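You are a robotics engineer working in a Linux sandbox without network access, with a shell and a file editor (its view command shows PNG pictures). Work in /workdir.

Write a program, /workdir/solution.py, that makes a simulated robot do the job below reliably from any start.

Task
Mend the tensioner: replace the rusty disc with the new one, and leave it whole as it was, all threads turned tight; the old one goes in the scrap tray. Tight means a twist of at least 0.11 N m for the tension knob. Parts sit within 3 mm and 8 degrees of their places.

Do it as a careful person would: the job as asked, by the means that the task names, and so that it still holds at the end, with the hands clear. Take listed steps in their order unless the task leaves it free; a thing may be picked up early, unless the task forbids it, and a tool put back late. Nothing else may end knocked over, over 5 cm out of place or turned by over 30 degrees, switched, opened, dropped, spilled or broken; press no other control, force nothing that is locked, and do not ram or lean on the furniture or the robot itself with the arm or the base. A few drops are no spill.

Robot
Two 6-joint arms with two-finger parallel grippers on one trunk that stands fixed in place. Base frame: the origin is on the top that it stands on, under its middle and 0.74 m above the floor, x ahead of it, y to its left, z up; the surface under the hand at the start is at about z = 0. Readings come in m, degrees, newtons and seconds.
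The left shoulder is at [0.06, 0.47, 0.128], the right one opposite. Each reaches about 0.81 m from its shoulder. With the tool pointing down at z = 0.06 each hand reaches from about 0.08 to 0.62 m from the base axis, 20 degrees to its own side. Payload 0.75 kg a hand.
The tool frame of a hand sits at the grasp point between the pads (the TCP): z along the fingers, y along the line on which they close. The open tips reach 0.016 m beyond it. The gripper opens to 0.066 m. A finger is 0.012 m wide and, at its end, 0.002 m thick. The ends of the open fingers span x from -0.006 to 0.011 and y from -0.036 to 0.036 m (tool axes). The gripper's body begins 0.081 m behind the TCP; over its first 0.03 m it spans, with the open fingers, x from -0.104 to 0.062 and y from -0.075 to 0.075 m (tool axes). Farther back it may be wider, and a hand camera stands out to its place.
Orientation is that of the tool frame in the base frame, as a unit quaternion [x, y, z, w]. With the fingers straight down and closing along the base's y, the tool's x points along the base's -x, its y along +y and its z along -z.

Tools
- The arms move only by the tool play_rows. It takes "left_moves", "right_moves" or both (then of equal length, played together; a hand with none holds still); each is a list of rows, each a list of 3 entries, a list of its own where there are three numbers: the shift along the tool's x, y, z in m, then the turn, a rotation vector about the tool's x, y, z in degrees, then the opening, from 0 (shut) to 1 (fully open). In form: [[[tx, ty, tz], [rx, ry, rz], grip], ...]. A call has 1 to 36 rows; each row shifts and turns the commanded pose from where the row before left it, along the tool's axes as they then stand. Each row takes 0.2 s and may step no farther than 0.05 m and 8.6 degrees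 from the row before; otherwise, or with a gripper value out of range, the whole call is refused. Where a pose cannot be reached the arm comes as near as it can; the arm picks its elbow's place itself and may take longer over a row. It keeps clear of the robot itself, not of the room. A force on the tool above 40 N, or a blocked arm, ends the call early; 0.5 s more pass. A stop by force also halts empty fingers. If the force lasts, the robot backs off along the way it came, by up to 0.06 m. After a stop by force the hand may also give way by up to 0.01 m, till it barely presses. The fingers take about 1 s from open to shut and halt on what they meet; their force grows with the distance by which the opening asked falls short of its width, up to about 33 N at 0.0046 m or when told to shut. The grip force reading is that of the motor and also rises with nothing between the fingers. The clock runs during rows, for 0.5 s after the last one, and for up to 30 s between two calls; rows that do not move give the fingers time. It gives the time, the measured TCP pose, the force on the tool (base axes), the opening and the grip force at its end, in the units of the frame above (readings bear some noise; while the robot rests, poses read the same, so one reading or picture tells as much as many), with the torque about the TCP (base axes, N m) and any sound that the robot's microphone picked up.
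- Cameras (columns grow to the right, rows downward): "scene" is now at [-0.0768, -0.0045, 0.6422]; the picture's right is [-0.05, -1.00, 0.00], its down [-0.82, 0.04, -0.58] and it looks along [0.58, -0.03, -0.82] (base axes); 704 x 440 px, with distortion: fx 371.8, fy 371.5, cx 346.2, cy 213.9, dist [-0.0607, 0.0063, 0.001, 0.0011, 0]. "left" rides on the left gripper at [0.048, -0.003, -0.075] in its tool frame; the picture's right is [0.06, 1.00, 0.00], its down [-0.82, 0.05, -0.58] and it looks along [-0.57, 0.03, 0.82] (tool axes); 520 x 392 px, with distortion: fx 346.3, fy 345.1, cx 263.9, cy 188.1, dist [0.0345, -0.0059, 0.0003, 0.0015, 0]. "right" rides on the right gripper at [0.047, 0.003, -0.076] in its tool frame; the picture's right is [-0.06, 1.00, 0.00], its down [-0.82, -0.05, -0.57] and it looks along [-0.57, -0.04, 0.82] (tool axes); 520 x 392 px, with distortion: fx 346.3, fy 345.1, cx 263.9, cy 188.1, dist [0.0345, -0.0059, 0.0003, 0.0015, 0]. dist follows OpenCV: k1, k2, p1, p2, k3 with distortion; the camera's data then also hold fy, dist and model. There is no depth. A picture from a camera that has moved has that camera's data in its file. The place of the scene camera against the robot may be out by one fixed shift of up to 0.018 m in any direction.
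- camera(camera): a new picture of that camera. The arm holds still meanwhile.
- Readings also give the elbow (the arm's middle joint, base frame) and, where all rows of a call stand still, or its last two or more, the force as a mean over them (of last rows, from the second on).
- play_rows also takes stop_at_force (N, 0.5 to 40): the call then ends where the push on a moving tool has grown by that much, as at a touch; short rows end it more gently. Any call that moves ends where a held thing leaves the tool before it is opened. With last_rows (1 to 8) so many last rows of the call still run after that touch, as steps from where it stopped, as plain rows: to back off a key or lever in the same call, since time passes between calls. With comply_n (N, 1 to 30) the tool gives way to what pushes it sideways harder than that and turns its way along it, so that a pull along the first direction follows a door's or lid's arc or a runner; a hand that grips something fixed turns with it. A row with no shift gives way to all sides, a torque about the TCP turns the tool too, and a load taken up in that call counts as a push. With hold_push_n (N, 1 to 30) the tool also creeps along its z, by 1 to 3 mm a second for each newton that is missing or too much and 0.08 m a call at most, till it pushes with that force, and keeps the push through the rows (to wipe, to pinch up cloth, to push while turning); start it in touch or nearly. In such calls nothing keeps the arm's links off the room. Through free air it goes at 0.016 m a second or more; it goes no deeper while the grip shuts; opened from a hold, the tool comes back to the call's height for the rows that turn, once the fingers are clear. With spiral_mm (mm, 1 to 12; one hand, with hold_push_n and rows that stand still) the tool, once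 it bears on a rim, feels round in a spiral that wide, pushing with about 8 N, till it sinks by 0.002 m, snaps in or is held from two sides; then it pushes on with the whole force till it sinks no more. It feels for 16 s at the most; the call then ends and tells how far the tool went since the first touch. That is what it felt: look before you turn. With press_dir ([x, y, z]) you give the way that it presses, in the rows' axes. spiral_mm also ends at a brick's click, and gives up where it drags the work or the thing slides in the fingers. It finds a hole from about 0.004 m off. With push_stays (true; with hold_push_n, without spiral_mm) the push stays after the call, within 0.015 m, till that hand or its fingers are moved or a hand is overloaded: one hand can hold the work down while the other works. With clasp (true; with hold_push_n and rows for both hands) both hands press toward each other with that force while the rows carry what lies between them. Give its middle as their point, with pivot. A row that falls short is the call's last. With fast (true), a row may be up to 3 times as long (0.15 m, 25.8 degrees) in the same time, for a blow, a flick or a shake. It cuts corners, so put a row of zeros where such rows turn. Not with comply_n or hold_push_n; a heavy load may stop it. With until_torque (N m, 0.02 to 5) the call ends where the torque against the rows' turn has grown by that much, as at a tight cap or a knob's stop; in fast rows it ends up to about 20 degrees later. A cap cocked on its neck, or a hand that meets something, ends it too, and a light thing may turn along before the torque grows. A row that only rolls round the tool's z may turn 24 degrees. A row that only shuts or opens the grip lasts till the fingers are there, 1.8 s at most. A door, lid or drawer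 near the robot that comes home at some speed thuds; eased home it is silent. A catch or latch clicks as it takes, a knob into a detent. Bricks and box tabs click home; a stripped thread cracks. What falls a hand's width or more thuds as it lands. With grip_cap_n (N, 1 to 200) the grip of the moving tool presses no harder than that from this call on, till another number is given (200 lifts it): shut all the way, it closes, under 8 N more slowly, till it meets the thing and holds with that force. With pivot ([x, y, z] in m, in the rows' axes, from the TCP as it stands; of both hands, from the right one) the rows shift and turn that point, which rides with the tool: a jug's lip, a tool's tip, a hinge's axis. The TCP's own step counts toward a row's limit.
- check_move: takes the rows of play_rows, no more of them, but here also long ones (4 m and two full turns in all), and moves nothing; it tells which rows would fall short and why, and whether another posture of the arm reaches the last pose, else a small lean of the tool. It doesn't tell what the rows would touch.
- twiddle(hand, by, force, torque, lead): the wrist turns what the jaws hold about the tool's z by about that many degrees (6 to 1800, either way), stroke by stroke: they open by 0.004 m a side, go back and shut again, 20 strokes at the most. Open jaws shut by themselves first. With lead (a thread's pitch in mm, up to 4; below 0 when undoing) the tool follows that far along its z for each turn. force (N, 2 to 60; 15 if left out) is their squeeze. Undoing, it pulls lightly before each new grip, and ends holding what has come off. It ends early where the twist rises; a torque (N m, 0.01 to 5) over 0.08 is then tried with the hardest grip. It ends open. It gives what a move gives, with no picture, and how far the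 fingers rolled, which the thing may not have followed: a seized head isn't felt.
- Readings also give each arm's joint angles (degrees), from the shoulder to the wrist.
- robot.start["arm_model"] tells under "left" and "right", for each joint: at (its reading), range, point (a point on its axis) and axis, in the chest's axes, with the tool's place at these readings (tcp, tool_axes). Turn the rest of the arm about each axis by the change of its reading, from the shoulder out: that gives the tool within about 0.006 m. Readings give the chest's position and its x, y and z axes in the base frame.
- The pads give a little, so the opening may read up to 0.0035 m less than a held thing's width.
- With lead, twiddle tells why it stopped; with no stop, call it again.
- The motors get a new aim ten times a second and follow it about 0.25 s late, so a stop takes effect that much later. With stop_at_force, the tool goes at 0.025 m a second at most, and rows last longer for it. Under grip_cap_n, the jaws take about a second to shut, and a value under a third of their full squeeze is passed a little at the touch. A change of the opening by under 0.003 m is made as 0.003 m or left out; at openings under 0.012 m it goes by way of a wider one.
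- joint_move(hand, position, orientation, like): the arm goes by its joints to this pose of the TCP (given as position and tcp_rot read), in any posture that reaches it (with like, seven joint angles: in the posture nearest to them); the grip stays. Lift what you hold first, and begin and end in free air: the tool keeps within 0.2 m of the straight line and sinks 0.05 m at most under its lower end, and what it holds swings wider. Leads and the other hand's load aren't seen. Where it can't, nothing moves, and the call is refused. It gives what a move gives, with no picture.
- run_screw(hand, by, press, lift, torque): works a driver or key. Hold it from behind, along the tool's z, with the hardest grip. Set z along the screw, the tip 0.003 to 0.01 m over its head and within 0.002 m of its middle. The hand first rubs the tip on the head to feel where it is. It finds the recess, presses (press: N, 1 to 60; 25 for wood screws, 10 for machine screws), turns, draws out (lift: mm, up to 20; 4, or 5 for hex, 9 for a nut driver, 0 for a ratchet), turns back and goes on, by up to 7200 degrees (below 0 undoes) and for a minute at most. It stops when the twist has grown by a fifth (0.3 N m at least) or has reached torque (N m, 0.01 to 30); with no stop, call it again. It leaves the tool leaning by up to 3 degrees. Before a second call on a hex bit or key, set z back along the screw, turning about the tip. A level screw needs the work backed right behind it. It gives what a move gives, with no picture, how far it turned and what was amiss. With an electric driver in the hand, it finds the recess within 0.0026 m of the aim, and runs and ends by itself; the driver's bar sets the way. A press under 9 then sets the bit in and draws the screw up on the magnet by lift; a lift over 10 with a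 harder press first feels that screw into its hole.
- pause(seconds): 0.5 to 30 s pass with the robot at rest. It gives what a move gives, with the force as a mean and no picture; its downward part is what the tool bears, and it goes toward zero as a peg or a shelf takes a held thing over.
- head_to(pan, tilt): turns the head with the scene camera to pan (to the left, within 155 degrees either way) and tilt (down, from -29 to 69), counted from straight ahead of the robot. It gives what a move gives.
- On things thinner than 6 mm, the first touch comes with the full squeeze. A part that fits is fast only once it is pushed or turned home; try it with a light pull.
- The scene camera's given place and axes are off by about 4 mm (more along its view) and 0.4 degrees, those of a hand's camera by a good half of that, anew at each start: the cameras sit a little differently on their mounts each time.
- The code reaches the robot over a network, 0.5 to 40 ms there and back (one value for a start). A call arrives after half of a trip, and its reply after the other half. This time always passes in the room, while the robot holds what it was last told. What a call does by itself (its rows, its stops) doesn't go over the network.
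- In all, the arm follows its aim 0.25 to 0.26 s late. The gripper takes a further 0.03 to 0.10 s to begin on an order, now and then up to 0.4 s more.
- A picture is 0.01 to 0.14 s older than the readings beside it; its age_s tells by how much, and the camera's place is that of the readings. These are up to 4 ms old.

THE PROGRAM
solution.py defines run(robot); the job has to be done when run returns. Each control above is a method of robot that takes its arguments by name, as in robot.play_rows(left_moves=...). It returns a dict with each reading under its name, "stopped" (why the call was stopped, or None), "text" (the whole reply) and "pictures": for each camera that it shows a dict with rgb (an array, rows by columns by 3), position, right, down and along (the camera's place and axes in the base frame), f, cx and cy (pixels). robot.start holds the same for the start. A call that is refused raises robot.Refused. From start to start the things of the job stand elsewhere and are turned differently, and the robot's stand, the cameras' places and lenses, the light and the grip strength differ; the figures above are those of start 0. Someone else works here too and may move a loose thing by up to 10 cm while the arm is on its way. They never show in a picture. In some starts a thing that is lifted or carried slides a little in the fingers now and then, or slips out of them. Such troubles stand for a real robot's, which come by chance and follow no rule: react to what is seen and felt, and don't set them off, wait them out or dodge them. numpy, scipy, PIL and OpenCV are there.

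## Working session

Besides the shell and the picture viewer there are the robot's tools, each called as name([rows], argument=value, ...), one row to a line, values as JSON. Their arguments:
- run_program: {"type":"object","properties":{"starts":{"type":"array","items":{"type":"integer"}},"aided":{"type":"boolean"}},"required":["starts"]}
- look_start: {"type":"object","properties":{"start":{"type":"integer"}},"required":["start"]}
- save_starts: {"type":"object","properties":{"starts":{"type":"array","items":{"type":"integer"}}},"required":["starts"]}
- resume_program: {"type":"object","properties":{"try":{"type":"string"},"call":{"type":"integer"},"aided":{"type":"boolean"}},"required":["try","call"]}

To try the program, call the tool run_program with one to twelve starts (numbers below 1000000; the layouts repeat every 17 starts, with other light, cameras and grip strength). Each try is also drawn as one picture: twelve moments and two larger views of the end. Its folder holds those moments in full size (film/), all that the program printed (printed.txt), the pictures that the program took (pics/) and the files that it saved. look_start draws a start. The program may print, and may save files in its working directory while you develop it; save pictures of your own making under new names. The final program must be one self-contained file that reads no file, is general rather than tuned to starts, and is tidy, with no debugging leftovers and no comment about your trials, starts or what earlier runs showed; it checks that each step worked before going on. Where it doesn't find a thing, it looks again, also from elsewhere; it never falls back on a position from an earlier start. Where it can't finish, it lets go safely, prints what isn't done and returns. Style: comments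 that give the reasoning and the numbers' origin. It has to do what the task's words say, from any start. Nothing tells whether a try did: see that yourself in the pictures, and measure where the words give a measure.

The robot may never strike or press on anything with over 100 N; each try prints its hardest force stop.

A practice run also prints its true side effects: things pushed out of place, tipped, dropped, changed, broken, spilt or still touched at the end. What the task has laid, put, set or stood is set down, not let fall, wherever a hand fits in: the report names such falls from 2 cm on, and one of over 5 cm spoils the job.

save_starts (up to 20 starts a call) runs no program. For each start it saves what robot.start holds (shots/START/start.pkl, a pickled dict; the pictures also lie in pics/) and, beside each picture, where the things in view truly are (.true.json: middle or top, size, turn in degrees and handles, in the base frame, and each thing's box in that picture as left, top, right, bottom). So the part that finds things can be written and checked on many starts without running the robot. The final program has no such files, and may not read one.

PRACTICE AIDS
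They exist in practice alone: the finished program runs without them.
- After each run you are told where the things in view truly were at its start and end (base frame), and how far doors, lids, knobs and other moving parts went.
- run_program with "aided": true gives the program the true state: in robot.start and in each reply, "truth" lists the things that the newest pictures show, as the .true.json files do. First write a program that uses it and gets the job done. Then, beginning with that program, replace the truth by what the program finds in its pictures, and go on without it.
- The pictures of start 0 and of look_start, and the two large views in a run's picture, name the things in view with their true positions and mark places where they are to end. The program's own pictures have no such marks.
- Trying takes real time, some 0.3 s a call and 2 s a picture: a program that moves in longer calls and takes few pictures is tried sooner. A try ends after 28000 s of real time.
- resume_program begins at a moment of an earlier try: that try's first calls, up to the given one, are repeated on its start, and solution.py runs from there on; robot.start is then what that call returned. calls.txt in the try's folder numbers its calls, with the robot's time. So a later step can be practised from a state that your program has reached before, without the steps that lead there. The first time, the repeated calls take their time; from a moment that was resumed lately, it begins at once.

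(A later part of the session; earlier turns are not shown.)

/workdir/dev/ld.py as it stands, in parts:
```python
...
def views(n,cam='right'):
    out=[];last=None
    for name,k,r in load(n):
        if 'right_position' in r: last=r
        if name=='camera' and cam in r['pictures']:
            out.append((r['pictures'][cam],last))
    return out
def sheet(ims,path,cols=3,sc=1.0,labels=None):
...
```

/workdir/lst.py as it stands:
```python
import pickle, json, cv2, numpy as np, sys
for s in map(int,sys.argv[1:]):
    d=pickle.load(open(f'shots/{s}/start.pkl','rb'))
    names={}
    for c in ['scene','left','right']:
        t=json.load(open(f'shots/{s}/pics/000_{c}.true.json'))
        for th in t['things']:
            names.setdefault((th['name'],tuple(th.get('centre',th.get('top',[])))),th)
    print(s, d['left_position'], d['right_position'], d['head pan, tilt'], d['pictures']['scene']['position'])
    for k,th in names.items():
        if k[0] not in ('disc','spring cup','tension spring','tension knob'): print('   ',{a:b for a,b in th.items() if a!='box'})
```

```bash
cd /workdir; cat dev/ba.py; cat dev/fing3.py; cat dev/ld.py; cat dev/e5.py
```

```text
import sys; sys.path.insert(0,'/workdir/dev')
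from ld import *; from cam import *
def samp(img,uv):
    uv=uv.astype(np.float32)
    return cv2.remap(img,uv[...,0],uv[...,1],cv2.INTER_LINEAR,borderMode=cv2.BORDER_CONSTANT,borderValue=0)
def prep(p):
    rgb=p['rgb'].astype(np.float32)
    v=rgb.max(2); s=(v-rgb.min(2))/(v+1)
    m=(v>130)&(s<0.25)
    w=np.median(rgb[m],0) if m.sum()>200 else np.ones(3)
    return rgb*(w.mean()/w).astype(np.float32)
def hsv(c):
    sh=c.shape
    return cv2.cvtColor(np.ascontiguousarray(c.reshape(-1,1,3)/255,np.float32),cv2.COLOR_RGB2HSV).reshape(sh)
def cls(c,name):
    h,s,v=np.moveaxis(hsv(c),-1,0)
    if name=='mat': return (h>115)&(h<170)&(s>0.17)&(v>0.07)
    if name=='deck': return (s<0.2)&(v>0.27)
    if name=='k1': return (h>15)&(h<40)&(s>0.55)&(v>0.2)
    if name=='k2': return (h>250)&(h<300)&(s>0.25)&(v>0.15)
    if name=='k3': return (h>168)&(h<205)&(s>0.3)&(v>0.13)
    if name=='k4': return (h>8)&(h<40)&(s>0.35)&(v>0.13)
    if name=='wood': return (h>15)&(h<60)&(s>0.25)&(v>0.13)
    if name=='notmat': return ~cls(c,'mat')&(v>0.2)
    if name=='bg': return cls(c,'mat')|cls(c,'deck')
    if name=='any': return v>0.02
def edges(img,uv,n,inn,out,reach,ridge=False):
    t=np.arange(-reach-4,reach+4.01,0.5)
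    tan=n[:,::-1]*[1,-1]
    pr=sum(samp(img,uv[:,None]+n[:,None]*t[None,:,None]+k*tan[:,None]) for k in (-1,0,1))/3
    c=np.arange(8,len(t)-8)
    a=(pr[:,c-3]+pr[:,c-4]+pr[:,c-5])/3; b=(pr[:,c+3]+pr[:,c+4]+pr[:,c+5])/3
    if ridge:
        L=pr.sum(-1); sc=np.minimum(L[:,c]-a.sum(-1),L[:,c]-b.sum(-1))/(L[:,c]+30)
        sc=sc*cls(a,'mat')*cls(b,'mat'); j=sc.argmax(1); i=np.arange(len(uv)); ok=sc[i,j]>0.04
        w=np.arange(-4,5); g=L[i[:,None],c[j][:,None]+w]; g=np.maximum(g-np.maximum(g[:,:1],g[:,-1:]),0)
        return t[c[j]]+0.5*(g*w).sum(1)/(g.sum(1)+1e-6), ok
    g=np.linalg.norm(pr[:,c+1]-pr[:,c-1],axis=-1)
    sc=g*cls(a,inn)*cls(b,out)*np.exp(-0.5*(t[c]/reach)**2); j=sc.argmax(1); i=np.arange(len(uv))
    d=(b-a)[i,j]; ok=(sc[i,j]>3)&(np.linalg.norm(d,axis=1)>12)
    w=np.arange(-3,4); k=c[j][:,None]+w
    g=np.maximum(((pr[i[:,None],k+1]-pr[i[:,None],k-1])*d[:,None]).sum(-1),0)**2
    return t[c[j]]+0.5*(g*w).sum(1)/(g.sum(1)+1e-6), ok
TH=np.linspace(0,2*np.pi,120,endpoint=False)
def support(rings,pose,K=40):
    R,t=pose
    P=np.concatenate([np.c_[c[0]+r*np.cos(TH),c[1]+r*np.sin(TH),np.full(len(TH),c[2])] for c,r in rings])
    Xc=(P-t)@R; x=Xc[:,:2]/Xc[:,2:]
    a=np.linspace(0,2*np.pi,K,endpoint=False); n=np.c_[np.cos(a),np.sin(a)]
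    return (x@n.T).argmax(0),n,P
def rbox(lo,hi,r,pose,n=24):
    R,t=pose; lo=np.array(lo)+r; hi=np.array(hi)-r; X=[];N=[];ok=[]
    for ax in range(3):
        b,c=(ax+1)%3,(ax+2)%3
        for sb in (-1,1):
            for sc in (-1,1):
                m=[n,3*n,6][ax]; P=np.zeros((m,3)); P[:,ax]=np.linspace(lo[ax],hi[ax],m+2)[1:-1]
                P[:,b]=hi[b] if sb>0 else lo[b]; P[:,c]=hi[c] if sc>0 else lo[c]
                v=P-t; v[:,ax]=0; d=np.linalg.norm(v,axis=1,keepdims=True); v/=d
                e=np.eye(3)[ax]; nn=np.cross(v,e); nn*=np.sign(nn[:,b]*sb+nn[:,c]*sc)[:,None]
                nn=nn*np.sqrt(1-(r/d)**2)-v*r/d
                X.append(P+r*nn);N.append(nn);ok.append((nn[:,b]*sb>0)&(nn[:,c]*sc>0))
    return np.concatenate(X),np.concatenate(N),np.concatenate(ok)
S0=dict(H=0.036,r=0.004,W=0.04,L=0.125,kr=0.013,kz=0.096,kr0=0.013,kt=0.010,ktz=0.099,gx=0.0,gy=0.0,ga=0.0,lz=0.024,lr=0.0075,dx=0.227,dy=-0.265,dr=0.015,dz=0.023,kb=0.082)
DECK=np.array([0.265,-0.09,0])
def model(S,pose,p,fix=None):
    out=[]; R,t=pose; fx={} if fix is None else fix
    def nrm(X,N):
        d=proj(p,X+1e-5*N,pose)-proj(p,X,pose); return d
    X,N,ok=rbox(DECK+[-S['W'],-S['L'],0.009],DECK+[S['W'],S['L'],0.009+S['H']],S['r'],pose)
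    n=(N@R)[:,:2]; n/=np.linalg.norm(n,axis=1)[:,None]
    out.append(('box',X,n,ok&(X[:,2]>0.016),'deck','mat'))
    for k in range(4):
        c=DECK+[0,0.09-0.06*k,0]
        idx,n,P=support([(c+[0,0,S['kb']],S['kr0']),(c+[0,0,S['kz']],S['kr']),(c+[0,0,S['ktz']],S['kt'])],pose,60)
        idx=fx.setdefault(k,idx)
        out.append((f'k{k+1}',P[idx],n,np.ones(len(n),bool),f'k{k+1}','bg'))
        X=c+np.c_[S['kt']*np.cos(TH[::4]),S['kt']*np.sin(TH[::4]),np.full(30,S['ktz'])]
        T=nrm(X,np.c_[-np.sin(TH[::4]),np.cos(TH[::4]),np.zeros(30)]); n=T[:,::-1]*[1,-1]; n/=np.linalg.norm(n,axis=1)[:,None]
        out.append((f't{k+1}',X,n,np.ones(30,bool),f'k{k+1}',f'k{k+1}'))
    ca,sa=np.cos(S['ga']),np.sin(S['ga'])
    ii,jj=np.meshgrid(np.arange(-12,12),np.arange(-14,16),indexing='ij'); ii=ii.ravel();jj=jj.ravel()
    for ax in (0,1):
        a=(ii+0.5*(ax==0))*0.02; b=(jj+0.5*(ax==1))*0.02
        X=np.c_[0.3+S['gx']+ca*a-sa*b,-0.1+S['gy']+sa*a+ca*b,np.full(len(a),0.009)]
        T=nrm(X,np.array([ca,sa,0]) if ax==0 else np.array([-sa,ca,0])); n=T[:,::-1]*[1,-1]; n/=np.linalg.norm(n,axis=1)[:,None]
        out.append(('grid',X,n,(X[:,0]<0.425)&(X[:,1]>-0.345),None,None))
    c=np.array([S['dx'],S['dy'],S['dz']]); idx,n,P=support([(c,S['dr'])],pose,60); idx=fx.setdefault('d',idx)
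    out.append(('disc',P[idx],n,np.ones(60,bool),'notmat','mat'))
    return out,fx
def measure(S,pose,p,img,reach,use=None):
    M,fx=model(S,pose,p); obs=[]
    for j,(nm,X,n,ok,inn,out) in enumerate(M):
        if use and not use(nm): continue
        z=((X-pose[1])@pose[0]); uv=proj(p,X,pose)
        ok=ok&(z[:,2]>0.03)&(np.abs(z[:,0]/z[:,2])<0.9)&(np.abs(z[:,1]/z[:,2])<0.7)&(uv[:,0]>5)&(uv[:,0]<514)&(uv[:,1]>5)&(uv[:,1]<386)
        i=np.flatnonzero(ok)
        if len(i)==0: continue
        d,g=edges(img,uv[i],n[i],inn,out,reach,ridge=nm=='grid'); i=i[g]
        obs.append((j,nm,i,uv[i]+n[i]*d[g,None],n[i]))
    return obs,fx
def resid(S,pose,p,obs,fx):
    M,_=model(S,pose,p,fx)
    return np.concatenate([((proj(p,M[j][1][i],pose)-uv)*n).sum(1)*(0.5 if nm[0]=='k' else 1) for j,nm,i,uv,n in obs])
def bump(pose,d):
    R,t=pose; return Rot.from_rotvec(d[3:]).as_matrix()@R, t+d[:3]
def draw(p,S,pose,obs,sc=2):
    im=cv2.resize((255*(p['rgb']/255.)**0.7).astype('u1'),None,fx=sc,fy=sc,interpolation=cv2.INTER_CUBIC)
    M,_=model(S,pose,p)
    for j,nm,i,uv,n in obs:
        for a,b in zip(proj(p,M[j][1][i],pose),uv):
            cv2.circle(im,tuple(((b+.5)*sc).astype(int)),1,(255,0,0),-1); cv2.circle(im,tuple(((a+.5)*sc).astype(int)),1,(255,255,0),-1)
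    return im
def ba(V,S,poses,free,reach,use=None,prior=1.0):
    A=np.zeros((len(free),len(free))); b=np.zeros(len(free)); keep=[]; rms=[]; OB=[]
    for (p,_),pose in zip(V,poses):
        if 'img' not in p: p['img']=prep(p)
        obs,fx=measure(S,pose,p,p['img'],reach,use); OB.append(obs)
        r=resid(S,pose,p,obs,fx)
        Jp=np.array([(resid(S,bump(pose,np.eye(6)[k]*1e-5),p,obs,fx)-r)/1e-5 for k in range(6)]).T
        Js=np.array([(resid({**S,k:S[k]+1e-5},pose,p,obs,fx)-r)/1e-5 for k in free]).reshape(len(free),len(r)).T
        w=1/(1+(r/max(0.4,reach/4))**2)
        H=Jp.T@(Jp*w[:,None])+np.diag([1/0.01**2]*3+[1/0.05**2]*3)*prior; Hi=np.linalg.inv(H); B=Jp.T@(Js*w[:,None]); g=Jp.T@(w*r)
        A+=Js.T@(Js*w[:,None])-B.T@Hi@B; b+=Js.T@(w*r)-B.T@Hi@g; keep.append((Hi,B,g)); rms.append((len(r),np.median(np.abs(r))))
    ds=-np.linalg.solve(A+np.eye(len(free))*1e3,b) if free else np.zeros(0)
    S={**S,**{k:S[k]+d for k,d in zip(free,ds)}}
    return S,[bump(pose,-Hi@(g+B@ds)) for pose,(Hi,B,g) in zip(poses,keep)],rms,OB
from fing import *
F={'xa': 0.00828, 'xb': -0.00165, 'zt': 0.01535, 'g': -0.0001, 'th': 0.00185, 'ux': -0.19984, 'uy': 0.44156, 'lx': 0.36204, 'ly': 0.10191}
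for h,sy in (('right',1),('left',-1)):
    D=[];M=[]
    for d in sorted(glob.glob('shots/*')):
        st=pickle.load(open(d+'/start.pkl','rb')); p=st['pictures'][h]; w=st[h+'_grip_width']; pose=mount(p,st,h); M.append(Rot.from_matrix(pose[0])); pose=(pose[0],np.array([0.047,0.0028*sy,-0.0765])); x=np.zeros(3)
        for reach in (20,16,12,8,5,3,2):
            o=fmeas(F,w,p,(pose[0],pose[1]+x),reach)
            s=least_squares(lambda x:fres(F,w,p,(pose[0],pose[1]+x),o),x,loss='cauchy',f_scale=reach/5,x_scale=1e-3); x=s.x
        D.append(np.r_[x*1000,len(s.fun),np.median(np.abs(s.fun))])
    D=np.array(D); print(h,'shift mean',D.mean(0),'sd',D.std(0),'min',D.min(0),'max',D.max(0)); print(Rot.concatenate(M).mean().as_matrix())
import pickle, numpy as np, cv2, glob
from scipy.spatial.transform import Rotation as Rot
np.set_printoptions(precision=4, suppress=True, linewidth=200)
def load(n):
    if isinstance(n,str): return pickle.load(open(glob.glob(f"/workdir/runs/*{n}")[0]+"/log.pkl","rb"))
    d=glob.glob(f'/workdir/runs/{n:03d}_*')[0]
    return pickle.load(open(d+'/log.pkl','rb'))
def views(n,cam='right'):
    out=[];last=None
    for name,k,r in load(n):
        if 'right_position' in r: last=r
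        if name=='camera' and cam in r['pictures']:
            out.append((r['pictures'][cam],last))
    return out
def sheet(ims,path,cols=3,sc=1.0,labels=None):
    o=[]
    for i,im in enumerate(ims):
        im=cv2.resize(np.ascontiguousarray(im[:,:,::-1]),None,fx=sc,fy=sc,interpolation=cv2.INTER_CUBIC if sc>1 else cv2.INTER_AREA)
        cv2.putText(im,str(labels[i] if labels is not None else i),(3,14),0,0.5,(0,255,255),1); o.append(im)
    H=max(i.shape[0] for i in o);W=max(i.shape[1] for i in o)
    o=[cv2.copyMakeBorder(i,0,H-i.shape[0],0,W-i.shape[1],cv2.BORDER_CONSTANT) for i in o]
    while len(o)%cols: o.append(np.zeros_like(o[0]))
    cv2.imwrite(path,np.vstack([np.hstack(o[i:i+cols]) for i in range(0,len(o),cols)]))
def main(robot):
    import time; T=time.time()
    a=Arm(robot); tr=robot.start['truth']
    D=[t for t in tr if t['name']=='tensioner deck'][0]; N=np.array([t for t in tr if t['name']=='new disc'][0]['centre'])
    P=np.array(D['centre'])*[1,1,0]+[0,-0.03,0]
    l=Arm(robot,'left')
    if l.p[1]<0.3: l.go([0.33,0.35,0.3],step=0.05)
    def view(p,R,g=None):
        if g is not None: a.g=g
        rows=a.rows(p,R,0.045,8)+[[[0,0,0],[0,0,0],a.g]]*2
        a.play(rows); robot.camera(camera='right')
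    view(P+[-0.03,0,0.20],down())
    view(P+[0,0,0.145],down(),0.65)
    view([N[0],N[1],0.15],down())
    view([N[0],N[1],0.10],down())
    if D['tilt']==8:
        view([N[0]-0.04,N[1]-0.02,0.08],down(30,-10))
        view([N[0]-0.01,N[1]-0.06,0.06],down(80,-10))
        a.go([N[0],N[1]-0.06,0.15])
    robot.camera(camera='scene')
    print('real',time.time()-T,time.strftime('%X'))
```

```bash
cd /workdir; cat dev/fing.py; python lst.py 0 7 | head -80; cat shots/1/pics/*scene*.true.json | head -120
```

```text
from ba import *
from scipy.optimize import least_squares
import ba, glob
_c=ba.cls
def cls2(c,name):
    h,s,v=np.moveaxis(hsv(c),-1,0)
    if name=='finger': return (v<0.27)&(s*v<0.05)
    if name=='nf': return (v>0.3)|(s*v>0.07)
    return _c(c,name)
ba.cls=cls2
F0=dict(xa=0.0100,xb=-0.001,zt=0.015,g=0.0,th=0.001,ux=-0.2,uy=0.3,lx=0.25,ly=0.05)
def fmodel(F,w):
    out=[]
    for s in (-1,1):
        y=s*(w/2+F['g']); A=np.array([F['xa'],y,F['zt']]); B=np.array([F['xb'],y,F['zt']])
        t=np.linspace(0.15,0.85,12)[:,None]; out.append((A+(B-A)*t,B-A,np.array([0,-s,0.3])))
        t=np.linspace(0.003,0.03,20)[:,None]; d=np.array([-F['ux'],s*F['uy'],-1]); out.append((A+[0,s*F['th'],0]+d*t,d,np.array([1,0,0.3])))
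        t=np.linspace(0.003,0.045,20)[:,None]; d=np.array([-F['lx'],s*F['ly'],-1]); out.append((B+d*t,d,np.array([-1,-s,0.])))
    return out
def fmeas(F,w,p,pose,reach):
    if 'img' not in p: p['img']=prep(p)
    obs=[]
    for k,(X,d,o) in enumerate(fmodel(F,w)):
        uv=proj(p,X,pose); T=proj(p,X+d*1e-4,pose)-uv; n=T[:,::-1]*[1,-1]; n/=np.linalg.norm(n,axis=1)[:,None]
        s=-1 if k<3 else 1
        want=np.array([0,-1]) if k%3==1 else np.array([-s,0]); n*=np.sign(n@want)[:,None]
        dd,ok=edges(p['img'],uv,n,'finger','nf',reach); ok&=(uv[:,0]>5)&(uv[:,0]<514)&(uv[:,1]<386)
        obs.append((ok,(uv+n*dd[:,None])[ok],n[ok]))
    return obs
def fres(F,w,p,pose,obs):
    return np.concatenate([((proj(p,X[ok],pose)-uv)*n).sum(1) for (X,_,_),(ok,uv,n) in zip(fmodel(F,w),obs)])
def mount(p,r,h):
    Rt=Rot.from_quat(r[h+'_tcp_rot']); R0,t0=campose(p)
    return Rt.inv().as_matrix()@R0, Rt.inv().apply(t0-np.array(r[h+'_position']))
if __name__=='__main__':
    V=views(6)[:6]; st=load(6)[0][2]; pose=mount(st['pictures']['right'],st,'right'); print(pose[1])
    F=dict(F0); keys=list(F)
    for reach in (12,10,8,6,4,3,2):
        O=[fmeas(F,r['right_grip_width'],p,pose,reach) for p,r in V]
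        f=lambda x:np.concatenate([fres(dict(zip(keys,x)),r['right_grip_width'],p,(Rot.from_rotvec(x[-3:]).as_matrix()@pose[0],pose[1]+[0,x[-4],0]),o) for (p,r),o in zip(V,O)]+[x[-3:]/0.004])
        s=least_squares(f,np.r_[[F[k] for k in keys],0,0,0,0],loss='cauchy',f_scale=reach/5,x_scale='jac'); F=dict(zip(keys,s.x))
    print({k:round(v,5) for k,v in F.items()},s.x[-4:],np.median(np.abs(s.fun)),len(s.fun))
    for h in ('right','left'):
        D=[];M=[]
        for d in sorted(glob.glob('shots/*')):
            st=pickle.load(open(d+'/start.pkl','rb')); p=st['pictures'][h]; w=st[h+'_grip_width']; pose=mount(p,st,h); x=np.zeros(3)
            for reach in (16,12,8,5,3,2):
                o=fmeas(F,w,p,(pose[0],pose[1]+x),reach)
                s=least_squares(lambda x:fres(F,w,p,(pose[0],pose[1]+x),o),x,loss='cauchy',f_scale=reach/5,x_scale=1e-3); x=s.x
            D.append(np.r_[x*1000,len(s.fun),np.median(np.abs(s.fun))]); M.append(np.r_[pose[1]*1000,np.degrees(np.arctan2(-pose[0][0,2],pose[0][2,2])),np.degrees(pose[0][1,2]),np.degrees(pose[0][0,0]),p['f']])
        D=np.array(D);M=np.array(M); print(h,'shift mean',D.mean(0),'sd',D.std(0),'min n',D[:,3].min(),'max',D.max(0)); print(' mount mean',M.mean(0),'sd',M.std(0),'min',M.min(0),'max',M.max(0))
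0 [0.2827, 0.0674, 0.3072] [0.3016, -0.1865, 0.3082] [-3.1, 54.8] [-0.0768 -0.0045  0.6422]
    {'name': 'tensioner deck', 'centre': [0.315, -0.04, 0.051], 'size': [0.25, 0.08, 0.084], 'yaw': -90.0, 'tilt': 0, 'foot_top_z': [0.009, 0.093]}
    {'name': 'new disc', 'centre': [0.256, -0.211, 0.021], 'size': [0.031, 0.029, 0.004], 'yaw': 89.0, 'tilt': 0, 'foot_top_z': [0.019, 0.023]}
7 [0.2824, 0.0656, 0.3079] [0.3131, -0.2779, 0.3087] [5.0, 54.3] [-0.0764  0.0073  0.6428]
    {'name': 'tensioner deck', 'centre': [0.274, -0.092, 0.055], 'size': [0.25, 0.08, 0.084], 'yaw': -86.0, 'tilt': 8, 'foot_top_z': [0.008, 0.103]}
    {'name': 'new disc', 'centre': [0.235, -0.222, 0.023], 'size': [0.031, 0.029, 0.004], 'yaw': 87.0, 'tilt': 21, 'foot_top_z': [0.014, 0.033]}
{"time_s": 0.0, "things": [{"name": "tensioner deck", "centre": [0.265, -0.09, 0.051], "size": [0.25, 0.08, 0.084], "yaw": -90.0, "tilt": 0, "foot_top_z": [0.009, 0.093], "box": [335, 240, 474, 286]}, {"name": "disc", "centre": [0.265, 0.0, 0.053], "size": [0.031, 0.029, 0.004], "yaw": -90.0, "tilt": 180, "foot_top_z": [0.051, 0.055], "box": [346, 256, 362, 262]}, {"name": "disc", "centre": [0.265, 0.0, 0.057], "size": [0.031, 0.029, 0.004], "yaw": -90.0, "tilt": 0, "foot_top_z": [0.055, 0.059], "box": [346, 248, 362, 260]}, {"name": "spring cup", "centre": [0.265, 0.0, 0.062], "size": [0.02, 0.02, 0.011], "yaw": -90.0, "tilt": 0, "foot_top_z": [0.057, 0.068], "box": [349, 251, 360, 258]}, {"name": "disc", "centre": [0.265, -0.06, 0.053], "size": [0.031, 0.029, 0.004], "yaw": -90.0, "tilt": 180, "foot_top_z": [0.051, 0.055], "box": [379, 255, 396, 263]}, {"name": "disc", "centre": [0.265, -0.06, 0.057], "size": [0.031, 0.029, 0.004], "yaw": -90.0, "tilt": 0, "foot_top_z": [0.055, 0.059], "box": [379, 248, 396, 261]},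 {"name": "spring cup", "centre": [0.265, -0.06, 0.062], "size": [0.02, 0.02, 0.011], "yaw": -90.0, "tilt": 0, "foot_top_z": [0.057, 0.068], "box": [382, 250, 394, 259]}, {"name": "tension spring", "centre": [0.265, -0.06, 0.071], "size": [0.014, 0.014, 0.022], "yaw": -90.0, "tilt": 0, "foot_top_z": [0.06, 0.082]}, {"name": "disc", "centre": [0.265, -0.12, 0.053], "size": [0.031, 0.029, 0.004], "yaw": -90.0, "tilt": 180, "foot_top_z": [0.051, 0.055], "box": [412, 253, 428, 263]}, {"name": "new disc", "centre": [0.227, -0.265, 0.021], "size": [0.031, 0.029, 0.004], "yaw": 93.0, "tilt": 0, "foot_top_z": [0.019, 0.023], "box": [491, 276, 508, 291]}, {"name": "spring cup", "centre": [0.265, -0.12, 0.062], "size": [0.02, 0.02, 0.011], "yaw": -90.0, "tilt": 0, "foot_top_z": [0.057, 0.068], "box": [416, 250, 427, 258]}, {"name": "disc", "centre": [0.265, -0.18, 0.053], "size": [0.031, 0.029, 0.004], "yaw": -90.0, "tilt": 180, "foot_top_z": [0.051, 0.055], "box": [445, 254, 461, 264]}, {"name": "disc", "centre": [0.265, -0.18, 0.057], "size": [0.031, 0.029, 0.004], "yaw": -90.0, "tilt": 0, "foot_top_z": [0.055, 0.059], "box": [446, 248, 464, 262]}, {"name": "spring cup", "centre": [0.265, -0.18, 0.062], "size": [0.02, 0.02, 0.011], "yaw": -90.0, "tilt": 0, "foot_top_z": [0.057, 0.068], "box": [449, 249, 461, 259]}, {"name": "tension knob", "centre": [0.265, 0.0, 0.09], "size": [0.027, 0.026, 0.017], "yaw": -90.0, "tilt": 0, "foot_top_z": [0.082, 0.099], "box": [347, 235, 362, 252]}, {"name": "tension knob", "centre": [0.265, -0.06, 0.09], "size": [0.027, 0.026, 0.017], "yaw": -90.0, "tilt": 0, "foot_top_z": [0.082, 0.099], "box": [381, 235, 398, 252]}]}
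```

View /workdir/start0/pics/000_scene.png

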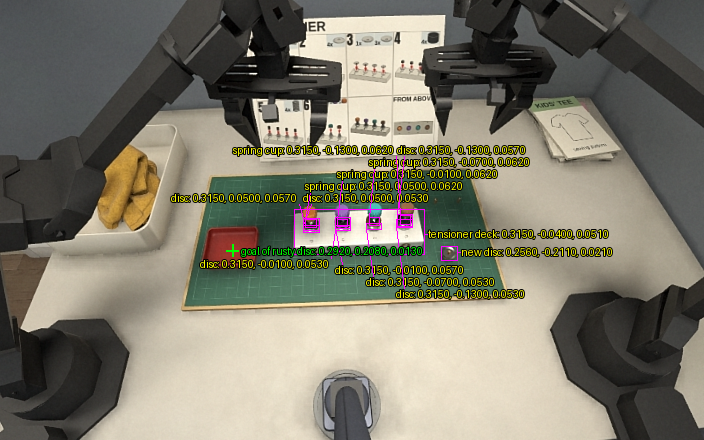

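```bash
cd /workdir; cat > /tmp/v.py <<'E'
import sys; sys.path.insert(0,'dev')
from ld import *
ims=[]
V=views('008_start20'); ims+=[p['rgb'] for p,r in V]
V=views(7); print(len(V)); ims+=[p['rgb'] for p,r in V[-5:]]
sheet(ims,'/tmp/s.png',3,1.0)
for p,r in views('008_start20')+V: print(r['right_position'],r['right_tcp_rot'],r['right_grip_width'])
E
python /tmp/v.py
```

```text
3
[0.2855, -0.0713, 0.2068] [0.001, 1.0, 0.004, 0.003] 0.0659
[0.313, -0.0692, 0.1522] [0.0, 1.0, 0.004, 0.003] 0.043
[0.2566, -0.2773, 0.1488] [0.001, 1.0, -0.002, -0.005] 0.043
[0.2574, -0.278, 0.1064] [0.001, 1.0, 0.007, 0.003] 0.043
[0.2647, -0.1222, 0.1074] [0.998, -0.057, -0.011, 0.004] 0.0414
[0.2648, -0.122, 0.1067] [-0.274, 0.962, 0.0, -0.008] 0.0054
[0.2625, -0.1238, 0.1258] [-0.274, 0.961, -0.011, -0.022] 0.0003
```

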